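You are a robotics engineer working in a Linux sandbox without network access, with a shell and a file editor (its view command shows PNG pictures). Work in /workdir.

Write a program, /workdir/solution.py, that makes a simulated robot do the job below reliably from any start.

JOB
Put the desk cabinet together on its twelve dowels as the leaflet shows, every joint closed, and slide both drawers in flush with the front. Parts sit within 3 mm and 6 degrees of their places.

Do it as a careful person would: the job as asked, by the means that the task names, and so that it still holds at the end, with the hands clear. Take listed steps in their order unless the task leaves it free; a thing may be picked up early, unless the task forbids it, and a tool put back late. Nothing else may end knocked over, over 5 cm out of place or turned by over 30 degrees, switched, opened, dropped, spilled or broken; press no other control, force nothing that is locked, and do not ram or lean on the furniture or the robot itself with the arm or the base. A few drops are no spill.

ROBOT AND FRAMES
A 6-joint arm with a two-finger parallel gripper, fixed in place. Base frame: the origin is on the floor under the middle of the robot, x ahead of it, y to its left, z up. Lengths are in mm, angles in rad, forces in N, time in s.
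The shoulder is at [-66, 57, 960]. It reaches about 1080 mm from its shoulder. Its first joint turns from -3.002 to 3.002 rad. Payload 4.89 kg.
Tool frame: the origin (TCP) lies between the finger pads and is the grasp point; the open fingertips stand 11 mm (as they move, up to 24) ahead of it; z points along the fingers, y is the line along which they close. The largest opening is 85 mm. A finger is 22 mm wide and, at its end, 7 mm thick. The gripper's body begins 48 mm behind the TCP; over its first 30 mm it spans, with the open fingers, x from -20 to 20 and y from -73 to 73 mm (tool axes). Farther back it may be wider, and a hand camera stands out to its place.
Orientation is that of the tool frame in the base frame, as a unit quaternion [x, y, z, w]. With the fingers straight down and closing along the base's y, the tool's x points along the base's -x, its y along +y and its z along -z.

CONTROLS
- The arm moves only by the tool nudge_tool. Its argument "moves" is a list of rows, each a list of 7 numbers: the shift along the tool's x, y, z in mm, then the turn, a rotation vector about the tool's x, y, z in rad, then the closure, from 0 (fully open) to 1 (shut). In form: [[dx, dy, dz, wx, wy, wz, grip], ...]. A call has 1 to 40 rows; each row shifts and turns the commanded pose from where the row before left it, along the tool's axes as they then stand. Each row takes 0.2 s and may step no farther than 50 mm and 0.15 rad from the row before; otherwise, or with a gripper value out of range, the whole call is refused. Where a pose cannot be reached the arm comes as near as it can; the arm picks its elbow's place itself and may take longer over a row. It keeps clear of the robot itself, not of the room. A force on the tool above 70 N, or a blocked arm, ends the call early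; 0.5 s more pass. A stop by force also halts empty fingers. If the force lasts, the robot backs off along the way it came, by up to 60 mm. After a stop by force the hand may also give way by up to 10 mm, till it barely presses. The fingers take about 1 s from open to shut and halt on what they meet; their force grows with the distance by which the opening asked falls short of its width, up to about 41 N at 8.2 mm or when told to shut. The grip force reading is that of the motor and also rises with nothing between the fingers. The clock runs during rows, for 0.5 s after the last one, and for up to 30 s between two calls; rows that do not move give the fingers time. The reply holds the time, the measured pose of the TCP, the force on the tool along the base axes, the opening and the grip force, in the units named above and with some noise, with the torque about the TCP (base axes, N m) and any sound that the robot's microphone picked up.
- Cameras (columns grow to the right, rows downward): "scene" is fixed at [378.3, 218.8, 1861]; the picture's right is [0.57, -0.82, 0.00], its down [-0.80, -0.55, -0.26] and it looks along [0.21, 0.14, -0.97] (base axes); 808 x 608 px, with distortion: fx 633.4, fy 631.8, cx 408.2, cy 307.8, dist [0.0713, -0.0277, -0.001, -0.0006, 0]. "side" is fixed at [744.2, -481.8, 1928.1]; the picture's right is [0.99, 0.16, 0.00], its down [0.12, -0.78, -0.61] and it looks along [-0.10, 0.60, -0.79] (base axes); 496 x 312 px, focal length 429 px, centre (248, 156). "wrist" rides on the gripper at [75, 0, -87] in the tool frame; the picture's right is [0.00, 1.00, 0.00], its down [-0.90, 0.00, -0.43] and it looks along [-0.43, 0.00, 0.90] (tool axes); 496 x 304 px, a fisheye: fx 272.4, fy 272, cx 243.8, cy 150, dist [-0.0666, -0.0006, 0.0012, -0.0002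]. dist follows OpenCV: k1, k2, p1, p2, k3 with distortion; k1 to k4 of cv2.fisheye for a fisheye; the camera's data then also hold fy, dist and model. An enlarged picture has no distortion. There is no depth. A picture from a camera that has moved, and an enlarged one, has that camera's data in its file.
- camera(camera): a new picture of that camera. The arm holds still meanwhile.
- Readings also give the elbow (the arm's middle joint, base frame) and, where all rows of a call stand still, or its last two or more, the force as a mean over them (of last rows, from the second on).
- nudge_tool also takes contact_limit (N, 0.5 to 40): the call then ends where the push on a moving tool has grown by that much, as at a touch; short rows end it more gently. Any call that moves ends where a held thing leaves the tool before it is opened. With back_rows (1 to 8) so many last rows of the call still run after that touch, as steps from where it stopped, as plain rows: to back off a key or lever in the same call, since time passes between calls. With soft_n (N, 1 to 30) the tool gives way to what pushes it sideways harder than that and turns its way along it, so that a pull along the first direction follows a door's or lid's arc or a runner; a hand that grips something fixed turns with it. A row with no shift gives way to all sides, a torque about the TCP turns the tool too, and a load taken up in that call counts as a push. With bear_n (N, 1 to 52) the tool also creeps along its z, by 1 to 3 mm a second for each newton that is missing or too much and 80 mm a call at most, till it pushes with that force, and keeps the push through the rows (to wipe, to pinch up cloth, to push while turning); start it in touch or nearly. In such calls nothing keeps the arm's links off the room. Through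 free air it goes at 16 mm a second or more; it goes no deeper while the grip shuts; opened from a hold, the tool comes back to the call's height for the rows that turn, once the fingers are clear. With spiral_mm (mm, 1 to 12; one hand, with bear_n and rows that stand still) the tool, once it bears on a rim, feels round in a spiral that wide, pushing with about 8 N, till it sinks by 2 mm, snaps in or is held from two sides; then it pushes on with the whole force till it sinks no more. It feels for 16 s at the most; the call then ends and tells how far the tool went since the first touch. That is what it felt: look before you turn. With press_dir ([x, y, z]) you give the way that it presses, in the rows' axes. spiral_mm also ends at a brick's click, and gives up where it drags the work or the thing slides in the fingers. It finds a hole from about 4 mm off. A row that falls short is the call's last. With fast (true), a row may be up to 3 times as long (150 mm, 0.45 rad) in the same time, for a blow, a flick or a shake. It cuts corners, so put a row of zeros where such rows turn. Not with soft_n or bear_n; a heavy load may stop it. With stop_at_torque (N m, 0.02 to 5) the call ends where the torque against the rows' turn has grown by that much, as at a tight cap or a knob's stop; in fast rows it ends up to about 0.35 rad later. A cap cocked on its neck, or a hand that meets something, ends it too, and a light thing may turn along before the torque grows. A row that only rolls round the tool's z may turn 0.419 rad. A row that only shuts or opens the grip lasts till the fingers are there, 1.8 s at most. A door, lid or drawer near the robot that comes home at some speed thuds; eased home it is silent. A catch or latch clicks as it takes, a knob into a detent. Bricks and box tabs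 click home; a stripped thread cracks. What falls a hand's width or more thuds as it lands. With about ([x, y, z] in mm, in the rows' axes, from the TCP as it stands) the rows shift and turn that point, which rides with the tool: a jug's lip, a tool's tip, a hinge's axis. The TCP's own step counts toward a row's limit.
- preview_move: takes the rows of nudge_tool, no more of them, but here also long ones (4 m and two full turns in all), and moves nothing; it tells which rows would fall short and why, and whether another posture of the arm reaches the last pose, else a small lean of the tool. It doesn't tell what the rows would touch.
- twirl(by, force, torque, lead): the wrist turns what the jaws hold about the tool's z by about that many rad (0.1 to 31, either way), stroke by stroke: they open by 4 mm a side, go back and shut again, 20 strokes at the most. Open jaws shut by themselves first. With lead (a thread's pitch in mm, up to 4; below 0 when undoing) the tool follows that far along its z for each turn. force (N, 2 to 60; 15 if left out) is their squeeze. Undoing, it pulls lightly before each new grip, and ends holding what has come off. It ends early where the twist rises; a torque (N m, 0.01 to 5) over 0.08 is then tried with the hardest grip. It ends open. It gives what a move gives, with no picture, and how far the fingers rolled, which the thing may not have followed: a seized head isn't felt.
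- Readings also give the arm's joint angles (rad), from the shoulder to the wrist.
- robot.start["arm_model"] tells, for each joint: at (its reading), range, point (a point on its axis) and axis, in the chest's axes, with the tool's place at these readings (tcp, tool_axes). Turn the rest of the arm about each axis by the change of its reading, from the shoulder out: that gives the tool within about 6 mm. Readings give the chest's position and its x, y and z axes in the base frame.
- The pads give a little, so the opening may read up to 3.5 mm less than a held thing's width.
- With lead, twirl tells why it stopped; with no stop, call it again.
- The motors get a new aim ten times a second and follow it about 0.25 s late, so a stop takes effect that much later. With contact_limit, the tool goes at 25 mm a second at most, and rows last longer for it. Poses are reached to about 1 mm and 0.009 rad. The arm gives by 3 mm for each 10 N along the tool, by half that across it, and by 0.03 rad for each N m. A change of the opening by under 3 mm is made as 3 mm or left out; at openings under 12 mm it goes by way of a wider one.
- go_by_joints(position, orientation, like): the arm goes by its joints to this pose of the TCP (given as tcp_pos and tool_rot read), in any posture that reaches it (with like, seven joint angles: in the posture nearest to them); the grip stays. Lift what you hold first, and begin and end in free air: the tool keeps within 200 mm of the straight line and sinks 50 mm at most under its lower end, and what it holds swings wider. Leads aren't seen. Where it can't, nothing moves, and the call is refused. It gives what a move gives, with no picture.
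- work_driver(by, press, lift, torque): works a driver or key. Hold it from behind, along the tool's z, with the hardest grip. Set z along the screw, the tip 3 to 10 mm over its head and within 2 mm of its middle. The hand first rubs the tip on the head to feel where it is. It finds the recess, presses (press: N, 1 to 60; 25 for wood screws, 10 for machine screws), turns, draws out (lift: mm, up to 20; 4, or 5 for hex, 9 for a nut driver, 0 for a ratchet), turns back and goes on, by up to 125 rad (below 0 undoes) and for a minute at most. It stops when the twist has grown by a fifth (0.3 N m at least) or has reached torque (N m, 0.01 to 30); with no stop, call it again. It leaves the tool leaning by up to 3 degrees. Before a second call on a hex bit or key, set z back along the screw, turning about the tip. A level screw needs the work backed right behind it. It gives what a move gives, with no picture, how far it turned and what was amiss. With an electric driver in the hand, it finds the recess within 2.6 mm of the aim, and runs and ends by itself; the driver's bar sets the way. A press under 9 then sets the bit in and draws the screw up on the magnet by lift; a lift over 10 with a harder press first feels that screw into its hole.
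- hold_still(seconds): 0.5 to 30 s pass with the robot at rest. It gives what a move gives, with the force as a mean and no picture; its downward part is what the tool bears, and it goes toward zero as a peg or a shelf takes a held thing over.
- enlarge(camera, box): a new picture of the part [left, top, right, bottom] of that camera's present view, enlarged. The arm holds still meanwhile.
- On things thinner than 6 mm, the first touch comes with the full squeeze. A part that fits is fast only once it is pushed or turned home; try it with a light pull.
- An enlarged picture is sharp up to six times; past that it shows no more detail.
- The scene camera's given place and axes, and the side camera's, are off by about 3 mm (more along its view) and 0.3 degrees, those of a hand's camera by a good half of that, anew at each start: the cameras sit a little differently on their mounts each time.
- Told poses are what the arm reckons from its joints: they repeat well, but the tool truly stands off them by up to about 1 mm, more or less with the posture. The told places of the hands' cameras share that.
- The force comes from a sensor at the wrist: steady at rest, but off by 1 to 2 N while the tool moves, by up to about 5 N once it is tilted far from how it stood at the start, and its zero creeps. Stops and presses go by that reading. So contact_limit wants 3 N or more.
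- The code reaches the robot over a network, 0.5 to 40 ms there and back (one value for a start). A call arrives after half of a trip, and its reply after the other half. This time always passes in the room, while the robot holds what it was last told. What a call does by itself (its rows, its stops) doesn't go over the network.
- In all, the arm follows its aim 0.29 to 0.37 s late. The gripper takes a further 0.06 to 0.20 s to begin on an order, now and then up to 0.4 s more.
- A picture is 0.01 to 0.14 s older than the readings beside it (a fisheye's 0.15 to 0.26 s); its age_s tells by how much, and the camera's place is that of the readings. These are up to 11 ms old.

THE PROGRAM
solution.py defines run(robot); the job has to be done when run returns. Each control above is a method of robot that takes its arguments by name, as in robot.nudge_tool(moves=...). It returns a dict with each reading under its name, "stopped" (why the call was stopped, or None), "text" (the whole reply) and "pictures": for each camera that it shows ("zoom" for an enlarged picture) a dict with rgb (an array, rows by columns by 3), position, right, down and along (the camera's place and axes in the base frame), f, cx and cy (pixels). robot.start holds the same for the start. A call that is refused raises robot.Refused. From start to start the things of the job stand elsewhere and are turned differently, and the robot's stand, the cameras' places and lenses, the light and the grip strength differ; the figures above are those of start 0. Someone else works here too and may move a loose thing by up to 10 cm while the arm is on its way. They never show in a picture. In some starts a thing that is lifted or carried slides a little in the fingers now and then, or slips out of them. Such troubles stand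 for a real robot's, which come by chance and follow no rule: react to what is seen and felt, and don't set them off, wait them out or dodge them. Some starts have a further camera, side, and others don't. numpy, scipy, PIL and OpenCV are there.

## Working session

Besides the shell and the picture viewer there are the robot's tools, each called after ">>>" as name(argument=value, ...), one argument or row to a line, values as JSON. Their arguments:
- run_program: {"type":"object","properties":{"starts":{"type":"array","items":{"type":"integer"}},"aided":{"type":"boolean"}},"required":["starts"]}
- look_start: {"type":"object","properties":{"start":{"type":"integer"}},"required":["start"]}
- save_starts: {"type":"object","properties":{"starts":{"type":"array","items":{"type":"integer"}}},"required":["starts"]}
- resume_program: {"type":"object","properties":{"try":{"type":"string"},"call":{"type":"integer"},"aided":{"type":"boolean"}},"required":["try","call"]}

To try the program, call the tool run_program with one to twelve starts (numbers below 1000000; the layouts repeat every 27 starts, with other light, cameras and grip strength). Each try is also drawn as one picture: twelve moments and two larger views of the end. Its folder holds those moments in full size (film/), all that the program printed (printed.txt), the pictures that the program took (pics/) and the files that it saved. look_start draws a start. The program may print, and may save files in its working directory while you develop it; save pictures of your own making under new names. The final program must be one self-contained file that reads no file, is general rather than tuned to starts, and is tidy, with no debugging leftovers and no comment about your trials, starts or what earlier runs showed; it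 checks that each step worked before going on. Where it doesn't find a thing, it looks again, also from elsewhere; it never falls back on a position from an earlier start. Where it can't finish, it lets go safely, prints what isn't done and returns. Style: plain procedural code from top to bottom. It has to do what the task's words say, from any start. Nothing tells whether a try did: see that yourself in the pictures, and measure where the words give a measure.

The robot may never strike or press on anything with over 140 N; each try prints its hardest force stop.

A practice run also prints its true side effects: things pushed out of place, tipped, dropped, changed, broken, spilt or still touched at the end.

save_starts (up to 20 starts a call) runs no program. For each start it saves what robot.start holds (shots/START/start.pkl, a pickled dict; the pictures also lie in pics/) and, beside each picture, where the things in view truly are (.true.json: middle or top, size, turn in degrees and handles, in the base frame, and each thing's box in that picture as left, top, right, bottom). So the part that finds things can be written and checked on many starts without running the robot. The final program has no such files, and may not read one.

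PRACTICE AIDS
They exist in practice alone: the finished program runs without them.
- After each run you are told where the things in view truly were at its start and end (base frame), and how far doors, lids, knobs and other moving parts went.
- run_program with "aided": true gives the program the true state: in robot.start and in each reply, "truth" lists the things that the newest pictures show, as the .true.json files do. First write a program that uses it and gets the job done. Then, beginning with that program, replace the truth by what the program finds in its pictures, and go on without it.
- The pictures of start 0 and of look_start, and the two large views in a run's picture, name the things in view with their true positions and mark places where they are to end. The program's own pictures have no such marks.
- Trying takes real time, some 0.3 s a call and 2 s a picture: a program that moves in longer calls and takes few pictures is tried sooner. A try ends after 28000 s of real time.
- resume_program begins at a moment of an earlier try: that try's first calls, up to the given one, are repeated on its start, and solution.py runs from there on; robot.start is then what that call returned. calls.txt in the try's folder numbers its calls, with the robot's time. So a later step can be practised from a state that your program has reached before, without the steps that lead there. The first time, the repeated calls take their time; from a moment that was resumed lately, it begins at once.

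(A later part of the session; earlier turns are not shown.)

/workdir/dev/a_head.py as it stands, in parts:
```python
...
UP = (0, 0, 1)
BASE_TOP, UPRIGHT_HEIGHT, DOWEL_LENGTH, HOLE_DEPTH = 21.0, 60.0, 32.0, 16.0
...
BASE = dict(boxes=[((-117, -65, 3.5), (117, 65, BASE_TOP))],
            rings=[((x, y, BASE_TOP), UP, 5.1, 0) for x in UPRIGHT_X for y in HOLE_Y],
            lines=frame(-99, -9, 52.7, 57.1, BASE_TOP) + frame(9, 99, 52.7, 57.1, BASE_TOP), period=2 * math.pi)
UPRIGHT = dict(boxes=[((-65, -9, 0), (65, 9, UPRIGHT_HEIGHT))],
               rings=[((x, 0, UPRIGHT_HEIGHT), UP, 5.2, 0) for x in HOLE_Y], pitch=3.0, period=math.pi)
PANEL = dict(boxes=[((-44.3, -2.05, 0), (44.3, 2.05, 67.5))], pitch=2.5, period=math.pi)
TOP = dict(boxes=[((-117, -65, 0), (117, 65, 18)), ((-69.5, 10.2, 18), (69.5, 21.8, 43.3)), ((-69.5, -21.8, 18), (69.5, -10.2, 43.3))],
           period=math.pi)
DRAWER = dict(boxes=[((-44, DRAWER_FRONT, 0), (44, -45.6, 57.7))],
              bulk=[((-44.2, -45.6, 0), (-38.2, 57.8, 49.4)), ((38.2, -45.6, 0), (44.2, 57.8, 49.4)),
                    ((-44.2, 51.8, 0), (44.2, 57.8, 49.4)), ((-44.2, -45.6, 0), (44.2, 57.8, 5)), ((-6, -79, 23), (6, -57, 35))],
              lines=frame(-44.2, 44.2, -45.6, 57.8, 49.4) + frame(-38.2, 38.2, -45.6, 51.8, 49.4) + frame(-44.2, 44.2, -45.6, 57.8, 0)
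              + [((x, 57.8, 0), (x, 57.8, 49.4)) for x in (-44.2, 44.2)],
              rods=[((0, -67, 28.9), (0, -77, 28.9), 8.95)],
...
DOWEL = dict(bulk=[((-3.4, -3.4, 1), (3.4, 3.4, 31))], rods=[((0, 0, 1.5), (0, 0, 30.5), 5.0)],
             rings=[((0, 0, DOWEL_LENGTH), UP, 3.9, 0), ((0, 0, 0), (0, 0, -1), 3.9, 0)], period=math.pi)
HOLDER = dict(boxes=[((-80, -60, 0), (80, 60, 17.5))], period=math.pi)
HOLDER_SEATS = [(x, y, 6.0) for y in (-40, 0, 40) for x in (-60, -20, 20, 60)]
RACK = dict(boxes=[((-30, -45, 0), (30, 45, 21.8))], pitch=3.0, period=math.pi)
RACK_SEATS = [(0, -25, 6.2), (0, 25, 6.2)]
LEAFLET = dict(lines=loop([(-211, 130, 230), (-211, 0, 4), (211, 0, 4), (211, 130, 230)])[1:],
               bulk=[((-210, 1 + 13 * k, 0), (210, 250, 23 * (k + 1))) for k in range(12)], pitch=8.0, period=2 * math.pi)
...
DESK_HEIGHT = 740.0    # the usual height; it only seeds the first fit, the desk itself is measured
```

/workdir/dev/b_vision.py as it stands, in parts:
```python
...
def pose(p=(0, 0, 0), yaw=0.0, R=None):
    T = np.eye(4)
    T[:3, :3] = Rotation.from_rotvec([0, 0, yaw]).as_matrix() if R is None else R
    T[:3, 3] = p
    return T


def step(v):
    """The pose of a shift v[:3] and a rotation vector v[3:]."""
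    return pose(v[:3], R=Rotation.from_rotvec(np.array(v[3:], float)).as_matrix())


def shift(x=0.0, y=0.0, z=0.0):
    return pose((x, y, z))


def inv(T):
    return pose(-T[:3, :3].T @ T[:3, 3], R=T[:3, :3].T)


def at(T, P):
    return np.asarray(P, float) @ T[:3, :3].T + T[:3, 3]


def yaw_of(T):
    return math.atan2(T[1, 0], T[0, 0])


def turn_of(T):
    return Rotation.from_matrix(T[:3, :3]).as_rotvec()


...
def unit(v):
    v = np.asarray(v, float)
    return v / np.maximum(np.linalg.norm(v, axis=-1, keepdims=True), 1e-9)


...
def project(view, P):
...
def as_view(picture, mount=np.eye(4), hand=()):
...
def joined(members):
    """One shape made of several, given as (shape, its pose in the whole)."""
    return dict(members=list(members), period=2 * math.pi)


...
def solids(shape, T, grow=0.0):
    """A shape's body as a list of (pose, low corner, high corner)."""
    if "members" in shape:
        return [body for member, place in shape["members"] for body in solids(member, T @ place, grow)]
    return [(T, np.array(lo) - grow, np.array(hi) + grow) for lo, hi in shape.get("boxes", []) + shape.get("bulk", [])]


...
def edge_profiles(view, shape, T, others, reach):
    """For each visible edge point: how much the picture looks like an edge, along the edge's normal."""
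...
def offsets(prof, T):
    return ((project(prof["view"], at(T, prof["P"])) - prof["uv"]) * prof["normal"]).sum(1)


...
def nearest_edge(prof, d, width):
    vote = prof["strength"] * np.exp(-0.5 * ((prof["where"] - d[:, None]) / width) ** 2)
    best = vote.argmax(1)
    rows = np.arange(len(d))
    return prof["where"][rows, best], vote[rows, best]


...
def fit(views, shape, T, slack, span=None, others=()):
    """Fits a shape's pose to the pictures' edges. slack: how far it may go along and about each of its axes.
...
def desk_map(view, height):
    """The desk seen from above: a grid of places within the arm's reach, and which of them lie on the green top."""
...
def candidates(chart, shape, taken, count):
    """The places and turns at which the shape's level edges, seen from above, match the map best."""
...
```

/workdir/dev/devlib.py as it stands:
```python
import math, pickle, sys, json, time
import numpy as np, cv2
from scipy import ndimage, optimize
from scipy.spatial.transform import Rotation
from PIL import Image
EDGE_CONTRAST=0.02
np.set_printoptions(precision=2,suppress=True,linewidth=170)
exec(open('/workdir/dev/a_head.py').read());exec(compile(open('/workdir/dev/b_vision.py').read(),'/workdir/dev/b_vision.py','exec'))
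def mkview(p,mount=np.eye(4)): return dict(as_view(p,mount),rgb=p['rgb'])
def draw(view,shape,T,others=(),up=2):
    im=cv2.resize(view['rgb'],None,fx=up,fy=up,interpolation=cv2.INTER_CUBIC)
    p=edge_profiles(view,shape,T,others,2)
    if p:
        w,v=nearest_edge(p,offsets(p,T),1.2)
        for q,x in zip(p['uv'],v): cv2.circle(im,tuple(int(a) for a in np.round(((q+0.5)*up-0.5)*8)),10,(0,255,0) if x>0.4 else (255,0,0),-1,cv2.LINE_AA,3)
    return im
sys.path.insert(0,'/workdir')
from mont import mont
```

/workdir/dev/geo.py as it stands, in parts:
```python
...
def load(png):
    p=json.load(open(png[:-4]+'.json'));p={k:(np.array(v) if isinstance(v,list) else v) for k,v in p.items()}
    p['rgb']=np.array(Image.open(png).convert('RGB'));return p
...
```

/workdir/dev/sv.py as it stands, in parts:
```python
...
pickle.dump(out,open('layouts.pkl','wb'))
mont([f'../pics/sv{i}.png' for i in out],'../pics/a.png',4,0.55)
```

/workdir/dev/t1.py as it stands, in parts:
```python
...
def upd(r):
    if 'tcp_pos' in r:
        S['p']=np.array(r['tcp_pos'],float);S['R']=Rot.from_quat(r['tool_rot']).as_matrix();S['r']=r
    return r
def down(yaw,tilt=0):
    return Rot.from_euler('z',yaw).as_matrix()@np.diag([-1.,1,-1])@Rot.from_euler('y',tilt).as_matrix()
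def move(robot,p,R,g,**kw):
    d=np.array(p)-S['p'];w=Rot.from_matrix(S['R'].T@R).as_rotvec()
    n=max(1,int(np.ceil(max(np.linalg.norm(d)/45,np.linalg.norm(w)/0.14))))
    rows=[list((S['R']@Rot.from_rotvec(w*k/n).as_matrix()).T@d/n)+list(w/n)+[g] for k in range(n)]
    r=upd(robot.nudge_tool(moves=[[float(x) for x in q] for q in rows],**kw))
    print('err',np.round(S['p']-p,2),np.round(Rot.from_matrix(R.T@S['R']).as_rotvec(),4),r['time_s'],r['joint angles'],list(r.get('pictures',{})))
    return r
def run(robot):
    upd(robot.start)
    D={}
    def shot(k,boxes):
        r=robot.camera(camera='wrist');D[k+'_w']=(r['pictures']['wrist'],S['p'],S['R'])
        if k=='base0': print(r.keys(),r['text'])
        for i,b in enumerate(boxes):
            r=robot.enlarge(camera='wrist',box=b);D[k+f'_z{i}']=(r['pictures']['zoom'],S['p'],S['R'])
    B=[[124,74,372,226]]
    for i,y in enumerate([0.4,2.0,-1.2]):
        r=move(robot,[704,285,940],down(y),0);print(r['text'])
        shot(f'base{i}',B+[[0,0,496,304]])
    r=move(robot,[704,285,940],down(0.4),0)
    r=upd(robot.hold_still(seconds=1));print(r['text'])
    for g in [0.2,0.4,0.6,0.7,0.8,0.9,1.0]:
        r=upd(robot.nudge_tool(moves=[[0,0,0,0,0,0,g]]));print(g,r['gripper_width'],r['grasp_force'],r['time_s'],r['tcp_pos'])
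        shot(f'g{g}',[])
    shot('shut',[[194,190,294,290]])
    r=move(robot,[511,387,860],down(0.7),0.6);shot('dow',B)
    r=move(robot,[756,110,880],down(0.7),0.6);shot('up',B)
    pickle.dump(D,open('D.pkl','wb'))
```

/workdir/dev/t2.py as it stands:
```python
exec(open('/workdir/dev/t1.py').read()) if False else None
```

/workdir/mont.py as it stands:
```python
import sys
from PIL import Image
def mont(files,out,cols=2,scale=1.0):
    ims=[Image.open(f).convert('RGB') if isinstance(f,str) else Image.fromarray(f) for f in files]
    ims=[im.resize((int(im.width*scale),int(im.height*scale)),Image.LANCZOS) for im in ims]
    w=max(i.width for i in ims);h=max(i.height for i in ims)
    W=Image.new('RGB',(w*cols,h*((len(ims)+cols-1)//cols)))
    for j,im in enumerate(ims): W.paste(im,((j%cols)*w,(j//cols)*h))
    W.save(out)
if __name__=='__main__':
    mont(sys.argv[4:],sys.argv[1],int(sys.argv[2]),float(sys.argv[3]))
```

>>> run_program(
  starts=[2],
)

```text
start 2: the program crashed; ended at 0 s after 1 calls; force stops 0; side effects: none; picture: runs/008_start2/film.png
truly, at the start (base frame, mm): cabinet base middle [704.0, 285.0, 750.0], turned 23.0 degrees; beech dowel middle [442.0, 408.0, 762.0], turned -50.0 degrees; beech dowel middle [468.0, 377.0, 762.0], turned -50.0 degrees; beech dowel middle [494.0, 346.0, 762.0], turned -50.0 degrees; beech dowel middle [520.0, 316.0, 762.0], turned -50.0 degrees; beech dowel middle [473.0, 433.0, 762.0], turned -50.0 degrees; beech dowel middle [499.0, 403.0, 762.0], turned -50.0 degrees; beech dowel middle [525.0, 372.0, 762.0], turned -50.0 degrees; beech dowel middle [550.0, 341.0, 762.0], turned -50.0 degrees; beech dowel middle [504.0, 459.0, 762.0], turned -50.0 degrees; beech dowel middle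 [529.0, 428.0, 762.0], turned -50.0 degrees; beech dowel middle [555.0, 398.0, 762.0], turned -50.0 degrees; beech dowel middle [581.0, 367.0, 762.0], turned -50.0 degrees; cabinet upright middle [756.0, 110.0, 770.0], turned 160.0 degrees; cabinet upright middle [851.0, 30.0, 770.0], turned 154.0 degrees; cabinet upright middle [1077.0, -98.0, 770.0], turned -45.0 degrees
truly, at the end (base frame, mm): cabinet base middle [704.0, 285.0, 750.0], turned 23.0 degrees; beech dowel middle [442.0, 408.0, 762.0], turned -50.0 degrees; beech dowel middle [468.0, 377.0, 762.0], turned -50.0 degrees; beech dowel middle [494.0, 346.0, 762.0], turned -50.0 degrees; beech dowel middle [520.0, 316.0, 762.0], turned -50.0 degrees; beech dowel middle [473.0, 433.0, 762.0], turned -50.0 degrees; beech dowel middle [499.0, 403.0, 762.0], turned -50.0 degrees; beech dowel middle [525.0, 372.0, 762.0], turned -50.0 degrees; beech dowel middle [550.0, 341.0, 762.0], turned -50.0 degrees; beech dowel middle [504.0, 459.0, 762.0], turned -50.0 degrees; beech dowel middle [529.0, 428.0, 762.0], turned -50.0 degrees; beech dowel middle [555.0, 398.0, 762.0], turned -50.0 degrees; beech dowel middle [581.0, 367.0, 762.0], turned -50.0 degrees; cabinet upright middle [756.0, 110.0, 770.0], turned 160.0 degrees; cabinet upright middle [851.0, 30.0, 770.0], turned 154.0 degrees; cabinet upright middle [1077.0, -98.0, 770.0], turned -45.0 degrees
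Traceback (most recent call last):
  File "solution.py", line 16, in run
    r=robot.go_by_joints(position=list(p),orientation=[float(x) for x in Rot.from_matrix(R).as_quat()])
Refused: it found no way there; nothing moved
```

```bash
cd /workdir/dev; cat > hand.py <<'E'
from devlib import *
D=pickle.load(open('../runs/008_start2/D.pkl','rb'));o=[]
for k,(p,a,q) in enumerate(D):
    v=mkview(p);T=pose(a,R=Rotation.from_quat(q).as_matrix());s=2.6
    u,z=np.meshgrid(np.arange(-110,120,1/s),np.arange(-190,40,1/s))
    P=np.stack([0*u,u,z],-1) if k<2 else np.stack([u,0*u,z],-1)
    uv=project(v,at(T,P)).astype(np.float32);im=cv2.remap(p['rgb'],uv[...,0],uv[...,1],1);im=(255*(im/255.)**0.5).astype(np.uint8)
    for g in range(-180,121,20):
        if g>=-100: cv2.line(im,(int((g+110)*s),0),(int((g+110)*s),999),(255,0,0) if g else (0,0,255),1);cv2.putText(im,str(g),(int((g+110)*s),12),0,.4,(255,255,0))
        cv2.line(im,(0,int((g+190)*s)),(999,int((g+190)*s)),(255,0,0) if g else (0,0,255),1);cv2.putText(im,str(g),(0,int((g+190)*s)),0,.4,(255,255,0))
    o.append(im);print(at(inv(T),v['T'][:3,3]))
mont(o,'../pics/a.png',3,1)
E
python3 hand.py
```

```text
Traceback (most recent call last):
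  File "/workdir/dev/hand.py", line 2, in <module>
    D=pickle.load(open('../runs/008_start2/D.pkl','rb'));o=[]
                  ~~~~^^^^^^^^^^^^^^^^^^^^^^^^^^^^^^^^^
FileNotFoundError: [Errno 2] No such file or directory: '../runs/008_start2/D.pkl'
```

View /workdir/pics/a.png

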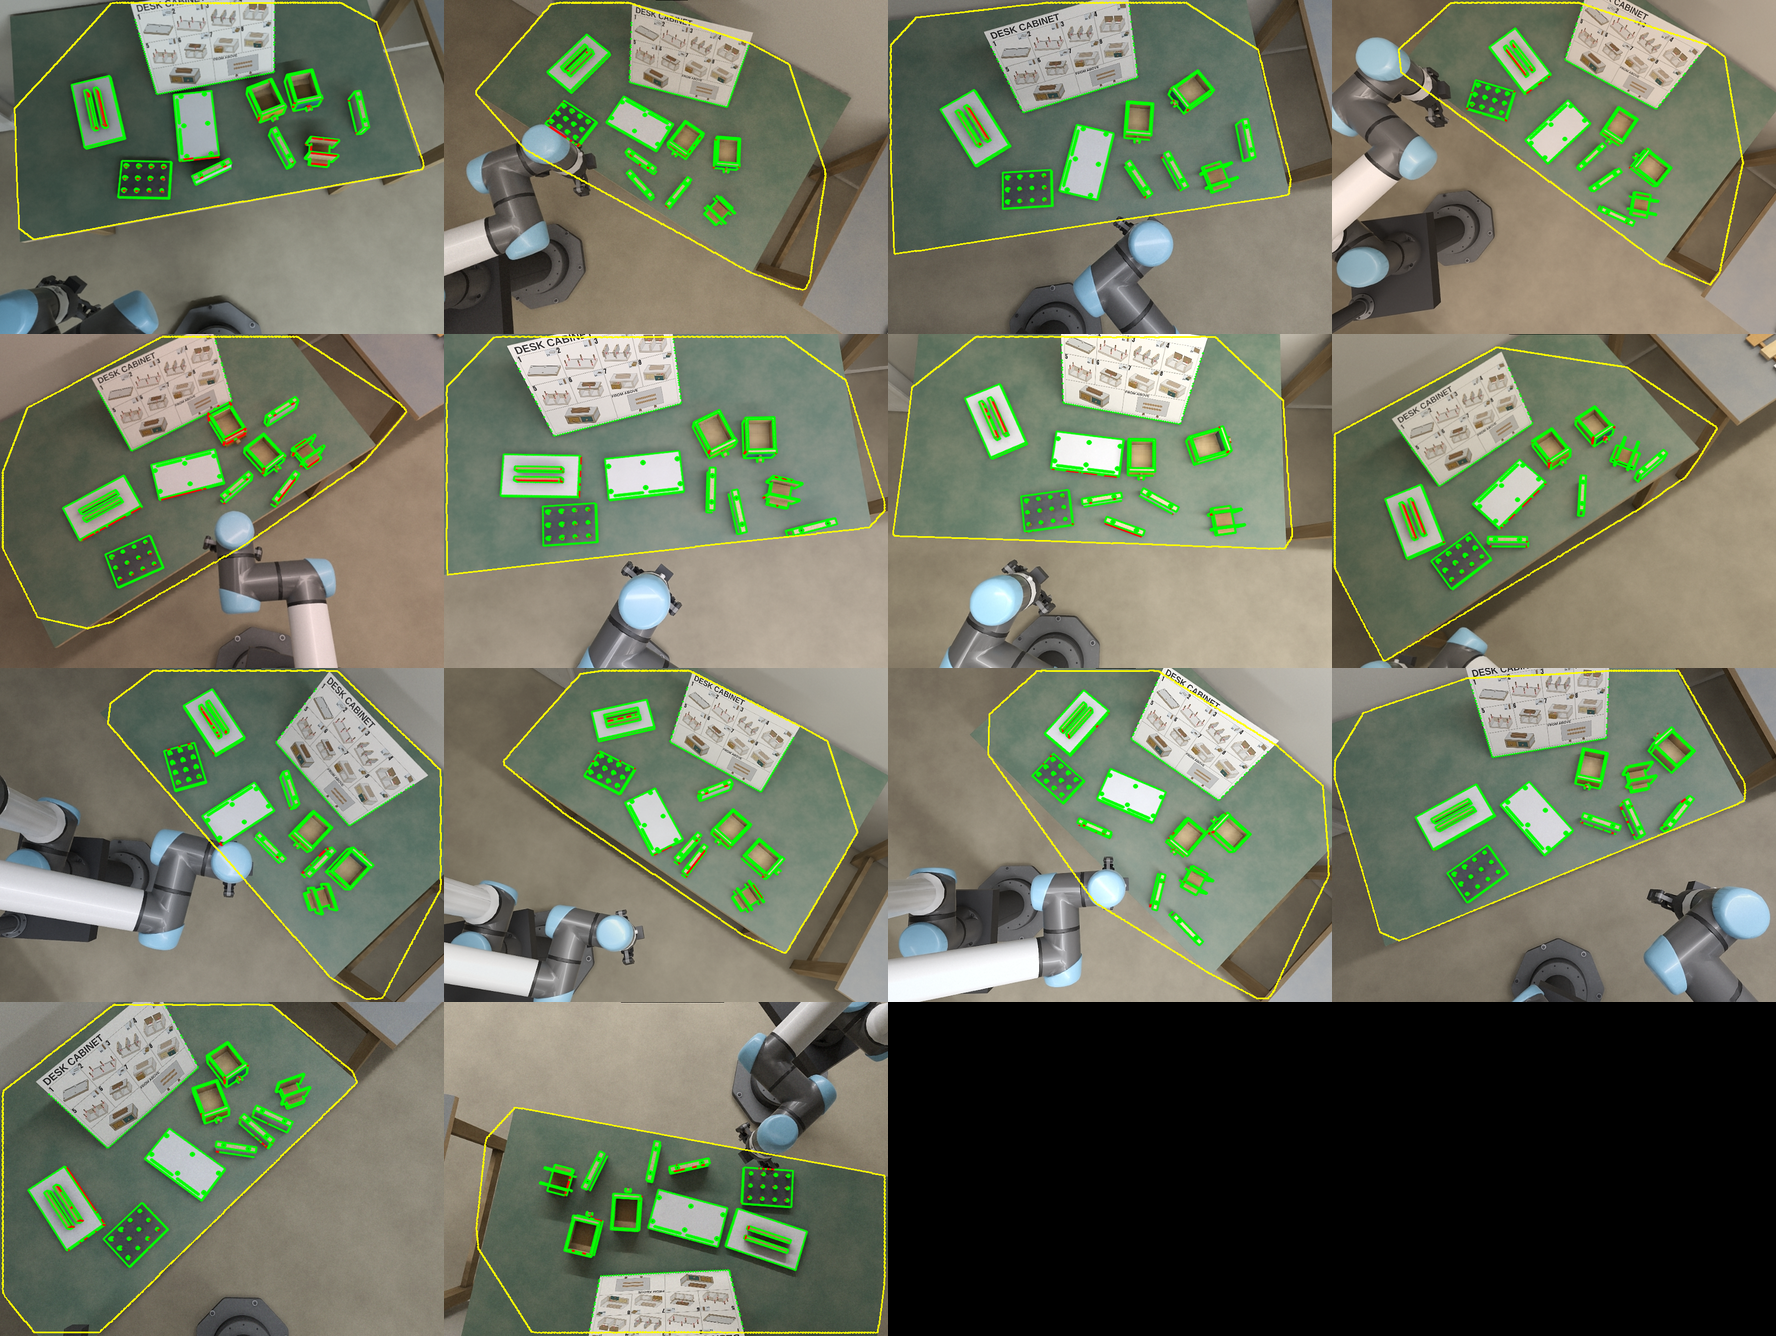

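```bash
cd /workdir; rm pics/a.png; python3 - <<'E'
s=open('/workdir/dev/t1.py').read().split('def run')[0].replace("    print('err'","    0 and print('err'")
s+='''
def run(robot):
    D=[];upd(robot.start)
    sc=robot.start['pictures']['scene']
    for roll,g in [(0,0),(0,0.86),(1.5708,0.86)]:
        R=down(0.1,-1.5708)@Rot.from_euler('z',roll).as_matrix();p=np.array([850,100,1050.])
        r=move(robot,p,R,g);r=robot.hold_still(seconds=1)
        d=p-70*R[:,2]-sc['position'];u=d@sc['right']/(d@sc['along'])*sc['f']+sc['cx'];v=d@sc['down']/(d@sc['along'])*sc['f']+sc['cy']
        D.append((robot.enlarge(camera='scene',box=[int(u-140),int(v-105),int(u+140),int(v+105)])['pictures']['zoom'],r['tcp_pos'],r['tool_rot']))
    pickle.dump(D,open('D.pkl','wb'))
'''
open('/workdir/solution.py','w').write(s)
E
```

```text
(no output)
```

>>> run_program(
  starts=[2],
)

```text
start 2: the program ran to its end; ended at 12 s after 9 calls; force stops 0; side effects: none; picture: runs/009_start2/film.png
truly, at the start (base frame, mm): cabinet base middle [704.0, 285.0, 750.0], turned 23.0 degrees; beech dowel middle [442.0, 408.0, 762.0], turned -50.0 degrees; beech dowel middle [468.0, 377.0, 762.0], turned -50.0 degrees; beech dowel middle [494.0, 346.0, 762.0], turned -50.0 degrees; beech dowel middle [520.0, 316.0, 762.0], turned -50.0 degrees; beech dowel middle [473.0, 433.0, 762.0], turned -50.0 degrees; beech dowel middle [499.0, 403.0, 762.0], turned -50.0 degrees; beech dowel middle [525.0, 372.0, 762.0], turned -50.0 degrees; beech dowel middle [550.0, 341.0, 762.0], turned -50.0 degrees; beech dowel middle [504.0, 459.0, 762.0], turned -50.0 degrees; beech dowel middle [529.0, 428.0, 762.0], turned -50.0 degrees; beech dowel middle [555.0, 398.0, 762.0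], turned -50.0 degrees; beech dowel middle [581.0, 367.0, 762.0], turned -50.0 degrees; cabinet upright middle [756.0, 110.0, 770.0], turned 160.0 degrees; cabinet upright middle [851.0, 30.0, 770.0], turned 154.0 degrees; cabinet upright middle [1077.0, -98.0, 770.0], turned -45.0 degrees
truly, at the end (base frame, mm): cabinet base middle [704.0, 285.0, 750.0], turned 23.0 degrees; beech dowel middle [442.0, 408.0, 762.0], turned -50.0 degrees; beech dowel middle [468.0, 377.0, 762.0], turned -50.0 degrees; beech dowel middle [494.0, 346.0, 762.0], turned -50.0 degrees; beech dowel middle [520.0, 316.0, 762.0], turned -50.0 degrees; beech dowel middle [473.0, 433.0, 762.0], turned -50.0 degrees; beech dowel middle [499.0, 403.0, 762.0], turned -50.0 degrees; beech dowel middle [525.0, 372.0, 762.0], turned -50.0 degrees; beech dowel middle [550.0, 341.0, 762.0], turned -50.0 degrees; beech dowel middle [504.0, 459.0, 762.0], turned -50.0 degrees; beech dowel middle [529.0, 428.0, 762.0], turned -50.0 degrees; beech dowel middle [555.0, 398.0, 762.0], turned -50.0 degrees; beech dowel middle [581.0, 367.0, 762.0], turned -50.0 degrees; cabinet upright middle [756.0, 110.0, 770.0], turned 160.0 degrees; cabinet upright middle [851.0, 30.0, 770.0], turned 154.0 degrees; cabinet upright middle [1077.0, -98.0, 770.0], turned -45.0 degrees
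```

```bash
cd /workdir/dev; sed -i 's/008_start2/009_start2/' hand.py; python3 hand.py
```

```text
[-863.34   13.61 -275.57]
[-866.24    8.14 -268.36]
[   7.5   864.12 -273.08]
```

View /workdir/pics/a.png

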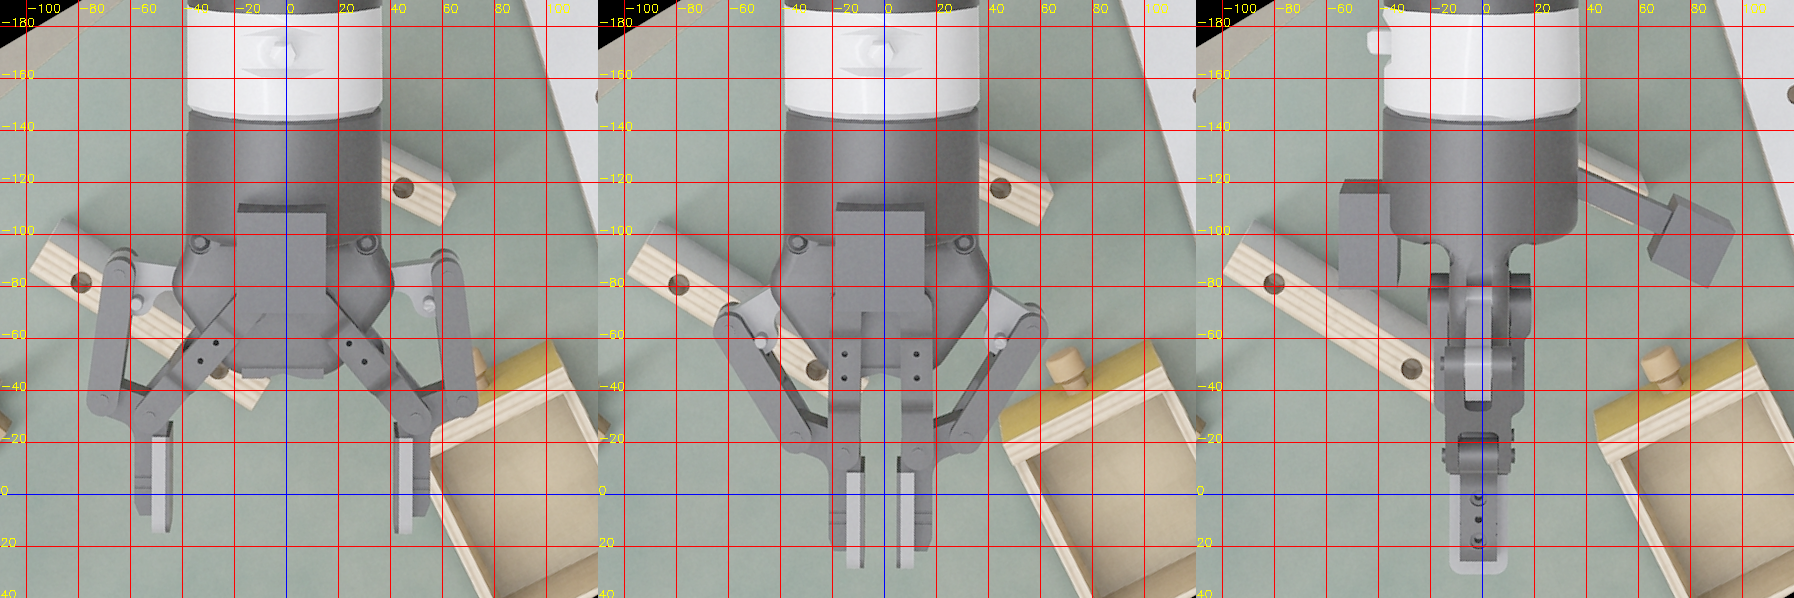

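```bash
cd /workdir/dev
cat > c_motion.py <<'E'


# ---------------------------------------------------------------- the arm

S = {}          # the robot, its last readings, the commanded pose, the calibration and the things on the desk
FULL_OPENING = 85.3
SHUT = -1.0     # an opening that stands for the hardest grip
ROLL_LIMIT = 3.0
TRANSIT = 175.0


class Trouble(Exception):
    """A step did not work out; its text tells what was seen or felt."""


def learn_arm(start):
    model = start["arm_model"]
    point, axis = np.array(model["point"]) + start["chest position"], np.array(model["axis"])
    tcp = np.array(model["tcp"]) + start["chest position"]
    side = axis[1]
    offset = (point[6] - point[5]) @ -axis[5]
    wrist = point[5] - axis[5] * offset
    links = [np.linalg.norm(np.cross(point[b] - point[a], side)) for a, b in ((1, 3), (3, 4))]
    S.update(shoulder=point[0], upper=links[0], fore=links[1], sideways=(wrist - point[0]) @ side, wrist=offset,
             hand=np.linalg.norm(tcp - wrist), reach=sum(links) - 3)


def posture(T):
    """The arm's coordinates for a tool pose: swing, the wrist's place in the arm's plane (out, up), pitch, lean, roll."""
    z = T[:3, 2]
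    W = T[:3, 3] - S["hand"] * z - S["shoulder"]
    swing = math.atan2(W[1], W[0]) - math.asin(min(1.0, S["sideways"] / math.hypot(W[0], W[1])))
    out, side = np.array([math.cos(swing), math.sin(swing), 0]), np.array([-math.sin(swing), math.cos(swing), 0])
    e = unit(np.cross(z, side))
    V = W - S["wrist"] * e
    return np.array([swing, V @ out, V[2], math.atan2(e[2], e @ out), math.asin(z @ side),
                     math.atan2(np.cross(T[:3, 0], e) @ z, -e @ T[:3, 0])])


def tool_at(q):
    out, side = np.array([math.cos(q[0]), math.sin(q[0]), 0]), np.array([-math.sin(q[0]), math.cos(q[0]), 0])
    e = math.cos(q[3]) * out + math.sin(q[3]) * np.array(UP)
    z = math.sin(q[4]) * side + math.cos(q[4]) * np.cross(side, e)
    x = -math.cos(q[5]) * e - math.sin(q[5]) * np.cross(z, e)
    p = S["shoulder"] + q[1] * out + [0, 0, q[2]] + S["sideways"] * side + S["wrist"] * e + S["hand"] * z
    return pose(p, R=np.stack([x, np.cross(z, x), z], 1))


def reachable(T, spare=0.0):
    q = posture(T)
    return 250 < math.hypot(q[1], q[2]) < S["reach"] - spare and abs(q[5]) < ROLL_LIMIT - spare / 200 and abs(q[4]) < 1.15


def outward(p):
    return unit((np.asarray(p) - S["shoulder"]) * [1, 1, 0])


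def distance(p):
    return float(np.linalg.norm((np.asarray(p) - S["shoulder"])[:2]))


def pointing_down(p, yaw, lean=0.0):
    """The tool at p with its camera on the side opposite to yaw; lean tips the fingers towards yaw."""
    return pose(p, yaw) @ pose(R=np.diag([-1.0, 1.0, -1.0])) @ step([0, 0, 0, 0, -lean, 0])


def raised(T, by):
    return shift(z=by) @ T


def fingertip(opening):
    return math.sqrt(57 ** 2 - (opening / 2 - 6) ** 2) - 33


def hand_boxes(opening):
    tip, w = fingertip(opening), opening / 2
    boxes = [((-19, -42, -98), (19, 42, -48)), ((-38, -38, -190), (38, 38, -96)), ((-56, -18, -125), (-33, 18, -81))]
    for x, y0, y1, z0, z1 in [(11, w, w + 7, tip - 38, tip), (7.5, w, w + 13.5, tip - 41, tip - 5), (15, w, w + 33, tip - 55, tip - 37),
                              (19, min(w, 8) + w / 2, 56 + w / 2, -92, tip - 55)]:
        boxes += [((-x, y0, z0), (x, y1, z1)), ((-x, -y1, z0), (x, -y0, z1))]
    return boxes


def surface(boxes, pitch):
    points = []
    for lo, hi in boxes:
        axes = [np.linspace(a, b, int(math.ceil((b - a) / pitch)) + 1) for a, b in zip(lo, hi)]
        grid = np.stack(np.meshgrid(*axes, indexing="ij"), -1).reshape(-1, 3)
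        points.append(grid[((grid == lo) | (grid == hi)).any(1)])
    return np.concatenate(points)


def gap(points, bodies, radius=0.0):
    """The least distance between the points (or balls) and the bodies."""
    least = 1e3
    low, high = points.min(0), points.max(0)
    for T, lo, hi in bodies:
        middle, half = (lo + hi) / 2, (hi - lo) / 2
        centre = at(T, middle)
        if np.linalg.norm(np.maximum(0, np.maximum(low - centre, centre - high))) - np.linalg.norm(half) - np.max(radius) < min(least, 40):
            d = np.abs((points - centre) @ T[:3, :3]) - half
            least = min(least, (np.linalg.norm(np.maximum(d, 0), axis=1) + np.minimum(d.max(1), 0) - radius).min())
    return least


def arm_balls(T):
    q = posture(T)
    out, side = np.array([math.cos(q[0]), math.sin(q[0]), 0]), np.array([-math.sin(q[0]), math.cos(q[0]), 0])
    far = min(math.hypot(q[1], q[2]), S["reach"])
    rise = math.atan2(q[2], q[1]) + math.acos(np.clip((far ** 2 + S["upper"] ** 2 - S["fore"] ** 2) / (2 * far * S["upper"]), -1, 1))
    elbow = S["shoulder"] + S["upper"] * (math.cos(rise) * out + math.sin(rise) * np.array(UP))
    V = S["shoulder"] + q[1] * out + [0, 0, q[2]]
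    W = T[:3, 3] - S["hand"] * T[:3, 2]
    chain = [elbow, V, V - 25 * side, V + S["sideways"] * side, W, W + 60 * T[:3, 2]]
    return np.concatenate([np.linspace(a, b, 8) for a, b in zip(chain, chain[1:])])


def hand_gap(T, opening, bodies):
    """How far the hand and the wrist keep from the bodies."""
    key = ("skin", round(opening))
    if key not in S:
        boxes = hand_boxes(round(opening))
        S[key] = np.concatenate([surface(boxes[3:7], 4), surface(boxes[:3] + boxes[7:] + [((36, -18, -130), (99, 18, -81))], 9)])
    return min(gap(at(T, S[key]), bodies), gap(arm_balls(T), bodies, 62.0))


def note(reply):
    S.update(reply=reply, tool=pose(reply["tcp_pos"], R=Rotation.from_quat(reply["tool_rot"]).as_matrix()),
             force=np.array(reply["contact_force"], float), opening=reply["gripper_width"])
    return reply


def rows_along(poses, stride):
    """Rows from the commanded pose through the poses. Each is rounded as the arm would, and the next makes up for it."""
    rows, here = [], S["aim"]
    closure = 1.0 if S["grip"] == SHUT else round(1 - S["grip"] / FULL_OPENING, 3)
    for goal in poses:
        origin, change = here, inv(here) @ goal
        turn = turn_of(change)
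        n = max(1, math.ceil(max(np.linalg.norm(change[:3, 3]) / stride, np.linalg.norm(turn) / (0.003 * stride)) - 0.02))
        for k in range(1, n + 1):
            part = inv(here) @ origin @ step(np.r_[change[:3, 3], turn] * k / n)
            row = np.r_[np.round(part[:3, 3], 1), np.round(turn_of(part), 4)]
            here = here @ step(row)
            rows.append(([float(v) for v in row] + [closure], here))
    return rows


def move(poses, stride=45.0, rest=0, **options):
    """Moves through the poses by at most stride mm a row, then rests for some rows. Tells whether nothing stopped it."""
    rows = rows_along(poses, stride)
    rows += [([0.0] * 6 + rows[-1][0][6:], rows[-1][1])] * rest
    for first in range(0, len(rows), 40):
        batch = rows[first:first + 40]
        reply = note(S["robot"].nudge_tool(moves=[row for row, _ in batch], **options))
        S["aim"] = batch[-1][1]
        if reply["stopped"] or "bear_n" in options or "soft_n" in options or "out of reach" in reply["text"]:
            S.update(aim=S["tool"], adrift=True)
        dbg_move(reply, options) #dbg
        if reply["stopped"]:
            return False
    return True


def set_grip(opening, rest=0):
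    S["grip"] = opening
    move([S["aim"]], rest=rest)


def anchor(T):
    """Commands the pose outright, so that the commanded pose is known again after a stop. T is where the tool is, in free air."""
    try:
        note(S["robot"].go_by_joints(position=[float(v) for v in T[:3, 3]], like=S["reply"]["joint angles"],
                                     orientation=[float(v) for v in Rotation.from_matrix(T[:3, :3]).as_quat()]))
        S.update(aim=T, adrift=False)
    except S["robot"].Refused:
        dbg("anchor refused") #dbg
        S["aim"] = S["tool"]


def within_reach(q):
    q = q.copy()
    q[1] = min(q[1], math.sqrt((S["reach"] - 0.5) ** 2 - q[2] ** 2))
    return q


def route(start, goal, height):
    """Poses from start to goal: up to the height, round on the robot's side of the leaflet, and down."""
    ends = [posture(start), posture(goal)]
    near = abs(ends[0][0] - ends[1][0]) < 0.12 and abs(ends[0][5] - ends[1][5]) < 0.5
    stations = []
    for T, q in zip((start, goal), ends):
        above = within_reach(q + [0, 0, max(0.0, height - T[2, 3]), 0, 0, 0])
        inward = 0.0 if near else max(0.0, distance(tool_at(above)[:3, 3]) - 830)
        stations.append([q, above, above - [0, inward, 0, 0, 0, 0]])
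    stations = stations[0] + stations[1][::-1]
    path = []
    for k, (a, b) in enumerate(zip(stations, stations[1:])):
        n = math.ceil(np.max(np.abs(b - a) / [0.045, 40, 40, 0.09, 0.09, 0.125]) - 0.02)
        for i in range(1, n + 1):
            q = a + (b - a) * i / n
            if k in (0, 4):
                q[1] = max(a[1], b[1])
            if k == 2:
                q[2] += max(0.0, height - tool_at(q)[2, 3])
            path.append(tool_at(within_reach(q)))
    return path + [goal]


def travel(goal, height=None, rest=3):
    """Goes to the goal over the top of everything on the desk."""
    height = S["desk"] + (TRANSIT if height is None else height)
    path = route(S["aim"], goal, height)
    if S["adrift"]:
        top = max(k for k, T in enumerate(path) if T[2, 3] > min(height, max(P[2, 3] for P in path)) - 5)
        if not move(path[:top + 1]):
            raise Trouble("the arm was stopped on its way: " + S["reply"]["stopped"])
        anchor(path[top])
        path = path[top:]
    if not move(path, rest=rest):
        raise Trouble("the arm was stopped on its way: " + S["reply"]["stopped"])


# ---------------------------------------------------------------- taking pictures

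EYE = np.array([75.0, 0.0, -87.0])


def wrist_view(points, raw=False):
    """An enlarged wrist picture that holds the points."""
    lens = S["robot"].start["pictures"]["wrist"]
    Q = at(inv(S["tool"] @ S["eye"]), points)
    q = np.clip(Q[:, :2] / np.maximum(Q[:, 2:], 10), [-0.95, -0.95], [0.95, 0.62])
    middle, half = (q.min(0) + q.max(0)) / 2, max(0.152, (q.max(0) - q.min(0)).max() / 2 + 0.02)
    middle[1] = np.clip(middle[1], -0.55, 0.5)
    ends = middle + [[-half, 0], [half, 0]]
    r = np.linalg.norm(ends, axis=1, keepdims=True) + 1e-9
    angle = np.arctan(r)
    uv = ends / r * angle * (1 + lens["dist"][0] * angle ** 2) * lens["f"] + [lens["cx"], lens["cy"]]
    height, width = lens["rgb"].shape[:2]
    box = np.clip([uv[0, 0], uv[:, 1].min() - 5, uv[1, 0], uv[:, 1].max() + 5], 0, [width, height] * 2)
    picture = S["robot"].enlarge(camera="wrist", box=[int(round(v)) for v in box])["pictures"]["zoom"]
    view = as_view(picture, S["mount"])
    view["tool"] = view["T"] @ inv(S["mount"]) @ inv(S["eye"])
    view["hand"] = solids(dict(boxes=hand_boxes(S["opening"])), view["tool"], 1.0)
    view["rgb"] = picture["rgb"] #dbg
    return view


def scene_view(points=None):
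    """The scene camera's picture, or an enlarged part of it that holds the points."""
    if points is None:
        picture = S["robot"].camera(camera="scene")["pictures"]["scene"]
    else:
        uv = project(S["overview"], points)
        middle, half = (uv.min(0) + uv.max(0)) / 2, np.maximum((uv.max(0) - uv.min(0)) / 2 + 6, [68, 51])
        height, width = S["overview"]["img"].shape[:2]
        box = np.clip(np.r_[middle - half, middle + half], [0, 0, 20, 20], [width - 20, height - 20, width, height])
        picture = S["robot"].enlarge(camera="scene", box=[int(v) for v in box])["pictures"]["zoom"]
    view = as_view(picture)
    view["T"] = S["scene_error"] @ view["T"]
    view["rgb"] = picture["rgb"] #dbg
    return view


def corners(shape, T, margin=0.0):
    return np.concatenate([at(P, [(x, y, z) for x in (lo[0], hi[0]) for y in (lo[1], hi[1]) for z in (lo[2], hi[2])])
                           for P, lo, hi in solids(shape, T, margin)])


def viewpoint(point, yaw, lean, far):
    """The tool pose from which the wrist camera sees the point well ahead of the fingers, from that far."""
    T = pointing_down((0, 0, 0), yaw, lean)
    T[:3, 3] = point - at(T, EYE + far * np.array([-0.28, 0, 0.96]))
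    return T
E
cat > z_dbg.py <<'E'


# ---- debugging
import pickle, time, os
np.set_printoptions(precision=2, suppress=True, linewidth=170)
DBG = dict(n=0, t0=time.time())


def dbg(*a):
    print("[%.0f]" % S["reply"]["time_s"], *a, flush=True)


def dbg_move(reply, options):
    if options or reply["stopped"] or "out of reach" in reply["text"] or "sound" in reply["text"] or "heard" in reply["text"]:
        extra = [l for l in reply["text"].split("\n") if l.split(":")[0] not in ("time_s", "tcp_pos", "tool_rot", "contact_force", "moment", "gripper_width",
                 "grasp_force", "joint angles", "elbow", "chest position", "chest axes", "mean force") and not l.startswith("joints allow")]
        dbg("     mv", options, "p", S["tool"][:3, 3], "F", S["force"], "M", reply["moment"], "w", S["opening"], " / ".join(extra)[:230])


def dbg_fit(name, view, items, others=()):
    im = cv2.resize(view["rgb"], None, fx=1.5, fy=1.5, interpolation=cv2.INTER_CUBIC)
    for shape, T in items:
        p = edge_profiles(view, shape, T, others, 2)
        if p:
            w, v = nearest_edge(p, offsets(p, T), 1.2)
            for q, x in zip(p["uv"], v):
                cv2.circle(im, tuple(int(a) for a in np.round(((q + 0.5) * 1.5 - 0.5) * 8)), 9, (0, 255, 0) if x > 0.4 else (255, 0, 0), -1, cv2.LINE_AA, 3)
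    DBG["n"] += 1
    cv2.putText(im, "%d %s t=%.0f" % (DBG["n"], name, S["reply"]["time_s"]), (5, 22), 0, 0.7, (255, 255, 0), 2)
    cv2.imwrite("f%03d_%s.jpg" % (DBG["n"], name.replace(" ", "_")), im[..., ::-1], [cv2.IMWRITE_JPEG_QUALITY, 85])


def dbg_save():
    pickle.dump({k: v for k, v in S.items() if k not in ("robot", "overview", "chart", "reply") and not isinstance(k, tuple)},
                open("state_%06.1f.pkl" % S["reply"]["time_s"], "wb"))
E
cat > d_world.py <<'E'


# ---------------------------------------------------------------- the things on the desk
# A thing is a dict with its name, shape and pose T. One that sits in another (its host) has its pose there as seat.

FLAT = [5, 5, 2, 0.002, 0.002, 0.1]


def add_thing(name, shape, T=None, host=None, seat=None):
    S["things"].append(dict(name=name, shape=shape, T=T, host=host, seat=seat))
    return S["things"][-1]


def named(name):
    return next(thing for thing in S["things"] if thing["name"] == name)


def guests(host):
    return [thing for thing in S["things"] if thing["host"] == host["name"]]


def pose_of(thing):
    if thing["host"] == "hand":
        return S["tool"] @ thing["seat"]
    return named(thing["host"])["T"] @ thing["seat"] if thing["host"] else thing["T"]


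def whole(host):
    """The shape of a thing together with all that sits in it."""
    return dict(joined([(host["shape"], np.eye(4))] + [(g["shape"], g["seat"]) for g in guests(host)]),
                period=host["shape"]["period"] if len(guests(host)) == host.get("full") or not guests(host) else 2 * math.pi)


def bodies(but=(), grow=0.0):
    left_out = [thing["name"] for thing in but]
    return [body for thing in S["things"] if thing["name"] not in left_out and (thing["host"] or thing["T"] is not None)
            for body in solids(thing["shape"], pose_of(thing), grow)]


def desk_body():
    return [(shift(z=S["desk"]), np.array([330.0, -800, -50]), np.array([1500.0, 1300, 0]))]


def park():
    """Swings the arm out of the scene camera's sight of the desk."""
    eye = S["robot"].start["pictures"]["scene"]["position"]
    spots = np.array([[x, y, S["desk"]] for x in range(350, 1200, 60) for y in range(-250, 950, 60) if x + 0.9 * y > 680], float)
    options = []
    for swing in (-1.3, -1.0, 1.3, 1.6):
        T = tool_at(np.array([swing, 400, 290, 0, 0, 0]))
        balls = arm_balls(T)
        rays = unit(spots - eye)
        clearance = np.linalg.norm(np.cross((balls - eye)[:, None], rays[None]), axis=2).min()
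        options.append((min(clearance, 130) - 10 * abs(swing - posture(S["aim"])[0]), swing, T))
    travel(max(options, key=lambda option: option[0])[2])


def first_survey():
    """Finds everything in the scene picture."""
    park()
    S["overview"] = view = scene_view()
    chart = desk_map(view, S["desk"])
    for name, shape in [("leaflet", LEAFLET), ("top", TOP), ("base", BASE), ("drawer 1", DRAWER), ("drawer 2", DRAWER), ("dowel block", HOLDER),
                        ("rack", RACK), ("upright 1", UPRIGHT), ("upright 2", UPRIGHT), ("upright 3", UPRIGHT)]:
        taken = bodies(grow=6)
        thing = add_thing(name, shape)
        if shape is HOLDER:
            thing["full"] = len([add_thing("dowel %d" % (k + 1), DOWEL, host=name, seat=pose(p)) for k, p in enumerate(HOLDER_SEATS)])
        if shape is RACK:
            thing["full"] = len([add_thing("back panel %d" % (k + 1), PANEL, host=name, seat=pose(p)) for k, p in enumerate(RACK_SEATS)])
        shape = whole(thing)
        T = candidates(chart, shape, taken, 1)[0][0]
        fits = [fit([view], shape, T @ pose(yaw=yaw), FLAT, (6, 6, 0, 0, 0, 0.08)) for yaw in (0, math.pi)]
        thing["T"], score, _ = max(fits, key=lambda f: f[1])
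        dbg(name, thing["T"][:3, 3], round(math.degrees(yaw_of(thing["T"]))), round(score, 2)) #dbg


def calibrate():
    """Looks at the base from several sides and solves for the wrist camera's true mount and the desk's height."""
    base = named("base")
    rough = base["T"]
    T = rough
    ahead = math.atan2(*outward(T[:3, 3])[1::-1])
    sights = []
    for yaw, lean, far in [(0, 0.5, 270), (1.3, 0.3, 300), (2.4, 0, 270), (0.6, 0, 300), (-1.3, 0.3, 300), (-2.6, 0, 270)]:
        goal = tool_at(within_reach(posture(viewpoint(at(T, (0, 0, BASE_TOP)), ahead + yaw, lean, far))))
        travel(goal)
        view = wrist_view(corners(BASE, T, 14))
        seen, score, matches = fit([view], BASE, T, [5, 5, 5, 0.02, 0.02, 0.1], (14, 14, 6, 0, 0, 0.03))
        dbg("cal", seen[:3, 3], turn_of(seen) * 1000, round(score, 2)) #dbg
        if score > 0.7:
            sights += matches
            T = pose(seen[:3, 3], yaw_of(seen))

    def misfit(x):
        place = T @ step([x[0], x[1], x[2], 0, 0, x[3]])
        errors = [x[4:] / np.repeat([0.7, 0.0012], 3)]
        for k, m in enumerate(sights):
            view = dict(m["view"], T=m["view"]["T"] @ step(x[4:]))
            errors.append(np.sqrt(m["vote"]) * ((project(view, at(place, m["P"])) - m["uv"]) * m["normal"]).sum(1))
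        return np.concatenate(errors)

    x = optimize.least_squares(misfit, np.zeros(10), x_scale="jac").x
    base["T"] = T @ step([x[0], x[1], x[2], 0, 0, x[3]])
    S.update(mount=step(x[4:]), desk=base["T"][2, 3], scene_error=pose(base["T"][:3, 3] - rough[:3, 3]))
    for thing in S["things"]:
        if thing["T"] is not None and thing is not base:
            thing["T"] = S["scene_error"] @ thing["T"]
            thing["T"][2, 3] = S["desk"]
    dbg("calibrated", base["T"][:3, 3], math.degrees(yaw_of(base["T"])), x[4:7], x[7:] * 1000, "rms", np.sqrt(np.mean(misfit(x) ** 2))) #dbg


def begin(robot):
    S.clear()
    S.update(robot=robot, things=[], desk=DESK_HEIGHT, mount=np.eye(4), scene_error=np.eye(4), grip=FULL_OPENING, adrift=True)
    note(robot.start)
    learn_arm(robot.start)
    S.update(aim=S["tool"], eye=inv(S["tool"]) @ as_view(robot.start["pictures"]["wrist"])["T"])
E
cat > build.py <<'E'
import sys,re
a=sys.argv[1:]
final='final' in a
files=['a_head.py','b_vision.py','c_motion.py','d_world.py']+[f for f in a if f.endswith('.py')]
if not [f for f in a if f.endswith('.py')]: files+=['e_task.py','f_run.py']
s=''.join(open('/workdir/dev/'+f).read() for f in files)
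if final: s=''.join(l for l in s.splitlines(True) if not l.rstrip().endswith('#dbg'))
else: s+=open('/workdir/dev/z_dbg.py').read()
compile(s,'s','exec');open('/workdir/solution.py','w').write(s)
E
cat > x1.py <<'E'


def run(robot):
    begin(robot); first_survey(); calibrate(); dbg_save()
    base, block = named("base"), named("dowel block")
    for k, (hx, hy, off) in enumerate([(-108, -40, 0), (-108, 40, 0), (0, -40, 1.2), (0, 40, 2.5)]):
        d = named("dowel %d" % (k + 1))
        yaw = math.atan2(*outward(pose_of(d)[:3, 3])[1::-1])
        S["grip"] = 28
        G = pointing_down(at(pose_of(d), (0, 0, 32 - 13 + 24)), yaw)
        travel(raised(G, 45))
        v = wrist_view(corners(HOLDER, block["T"], 10))
        block["T"], sc, _ = fit([v], whole(block), block["T"], FLAT, (10, 10, 0, 0, 0, .05))
        dbg("block", block["T"][:3, 3], sc); dbg_fit("block", v, [(whole(block), block["T"])])
        P = pose(pose_of(d)[:3, 3], yaw); P[2, 3] = S["desk"] + 6
        G = pointing_down(at(P, (0, 0, 32 - 13 + 24)), yaw)
        move([raised(G, 20)]); move([G], 4, contact_limit=5)
        set_grip(SHUT, 2); dbg("gripped", S["opening"], S["force"], S["reply"]["grasp_force"], S["tool"][:3, 3] - G[:3, 3])
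        d.update(host="hand", seat=inv(S["tool"]) @ P)
        move([raised(G, 6)], 2); dbg("lift", S["force"])
        move([raised(G, 30)], 8)
        H = pose(at(base["T"], (hx, hy, BASE_TOP)), yaw)
        travel(raised(H, 20) @ inv(d["seat"]))
        v = wrist_view(corners(BASE, base["T"], 5))
        base["T"], sc, _ = fit([v], whole(base), base["T"], FLAT, (5, 5, 0, 0, 0, .02), solids(DOWEL, pose_of(d), 3))
        dbg("base", base["T"][:3, 3], math.degrees(yaw_of(base["T"])), sc); dbg_fit("base", v, [(whole(base), base["T"])])
        v = wrist_view(corners(DOWEL, pose_of(d), 8))
        T0 = v["tool"] @ d["seat"]
        T, sc, _ = fit([v], DOWEL, T0, [2, .5, 2, .005, .1, 0], (4, 0, 4, 0, .1, 0))
        dbg("in hand", (inv(T0) @ T)[:3, 3], turn_of(inv(T0) @ T) * 1000, sc); dbg_fit("held", v, [(DOWEL, T)])
        H = pose(at(base["T"], (hx + off, hy, BASE_TOP)), yaw)
        E = H @ inv(d["seat"])
        move([raised(E, 3)], rest=2); dbg("hover err", S["tool"][:3, 3] - E[:3, 3])
        if k == 0:
            for z in range(1, -22, -2):
                move([raised(E, z)], 1, rest=2); dbg(z, S["tool"][:3, 3] - E[:3, 3], S["force"])
                if S["force"][2] > 35: break
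        else:
            move([raised(E, -18)], 1, contact_limit=6); dbg(S["tool"][:3, 3] - E[:3, 3])
            if (S["tool"][2, 3] - E[2, 3]) > -3:
                move([S["aim"]], rest=3, bear_n=20, spiral_mm=4); dbg(S["tool"][:3, 3] - E[:3, 3])
            move([S["aim"]], rest=12, bear_n=30); dbg(S["tool"][:3, 3] - E[:3, 3])
        set_grip(28, 2); dbg("open", S["tool"][:3, 3] - E[:3, 3], S["force"])
        d.update(host="base", seat=shift(hx, hy, 5))
        move([raised(E, 25)], 10, rest=3); dbg("aim err", S["tool"][:3, 3] - S["aim"][:3, 3])
        v = wrist_view(corners(DOWEL, pose_of(d), 12))
        T, sc, _ = fit([v], DOWEL, pose_of(d), [.3, .3, 5, .005, .005, 0], (0, 0, 6, 0, 0, 0), solids(BASE, base["T"]))
        dbg("seated", (inv(base["T"]) @ T)[:3, 3], sc); dbg_fit("seated", v, [(DOWEL, T)], solids(BASE, base["T"]))
    dbg("real", time.time() - DBG["t0"])
E
python3 build.py x1.py
```

```text
(no output)
```

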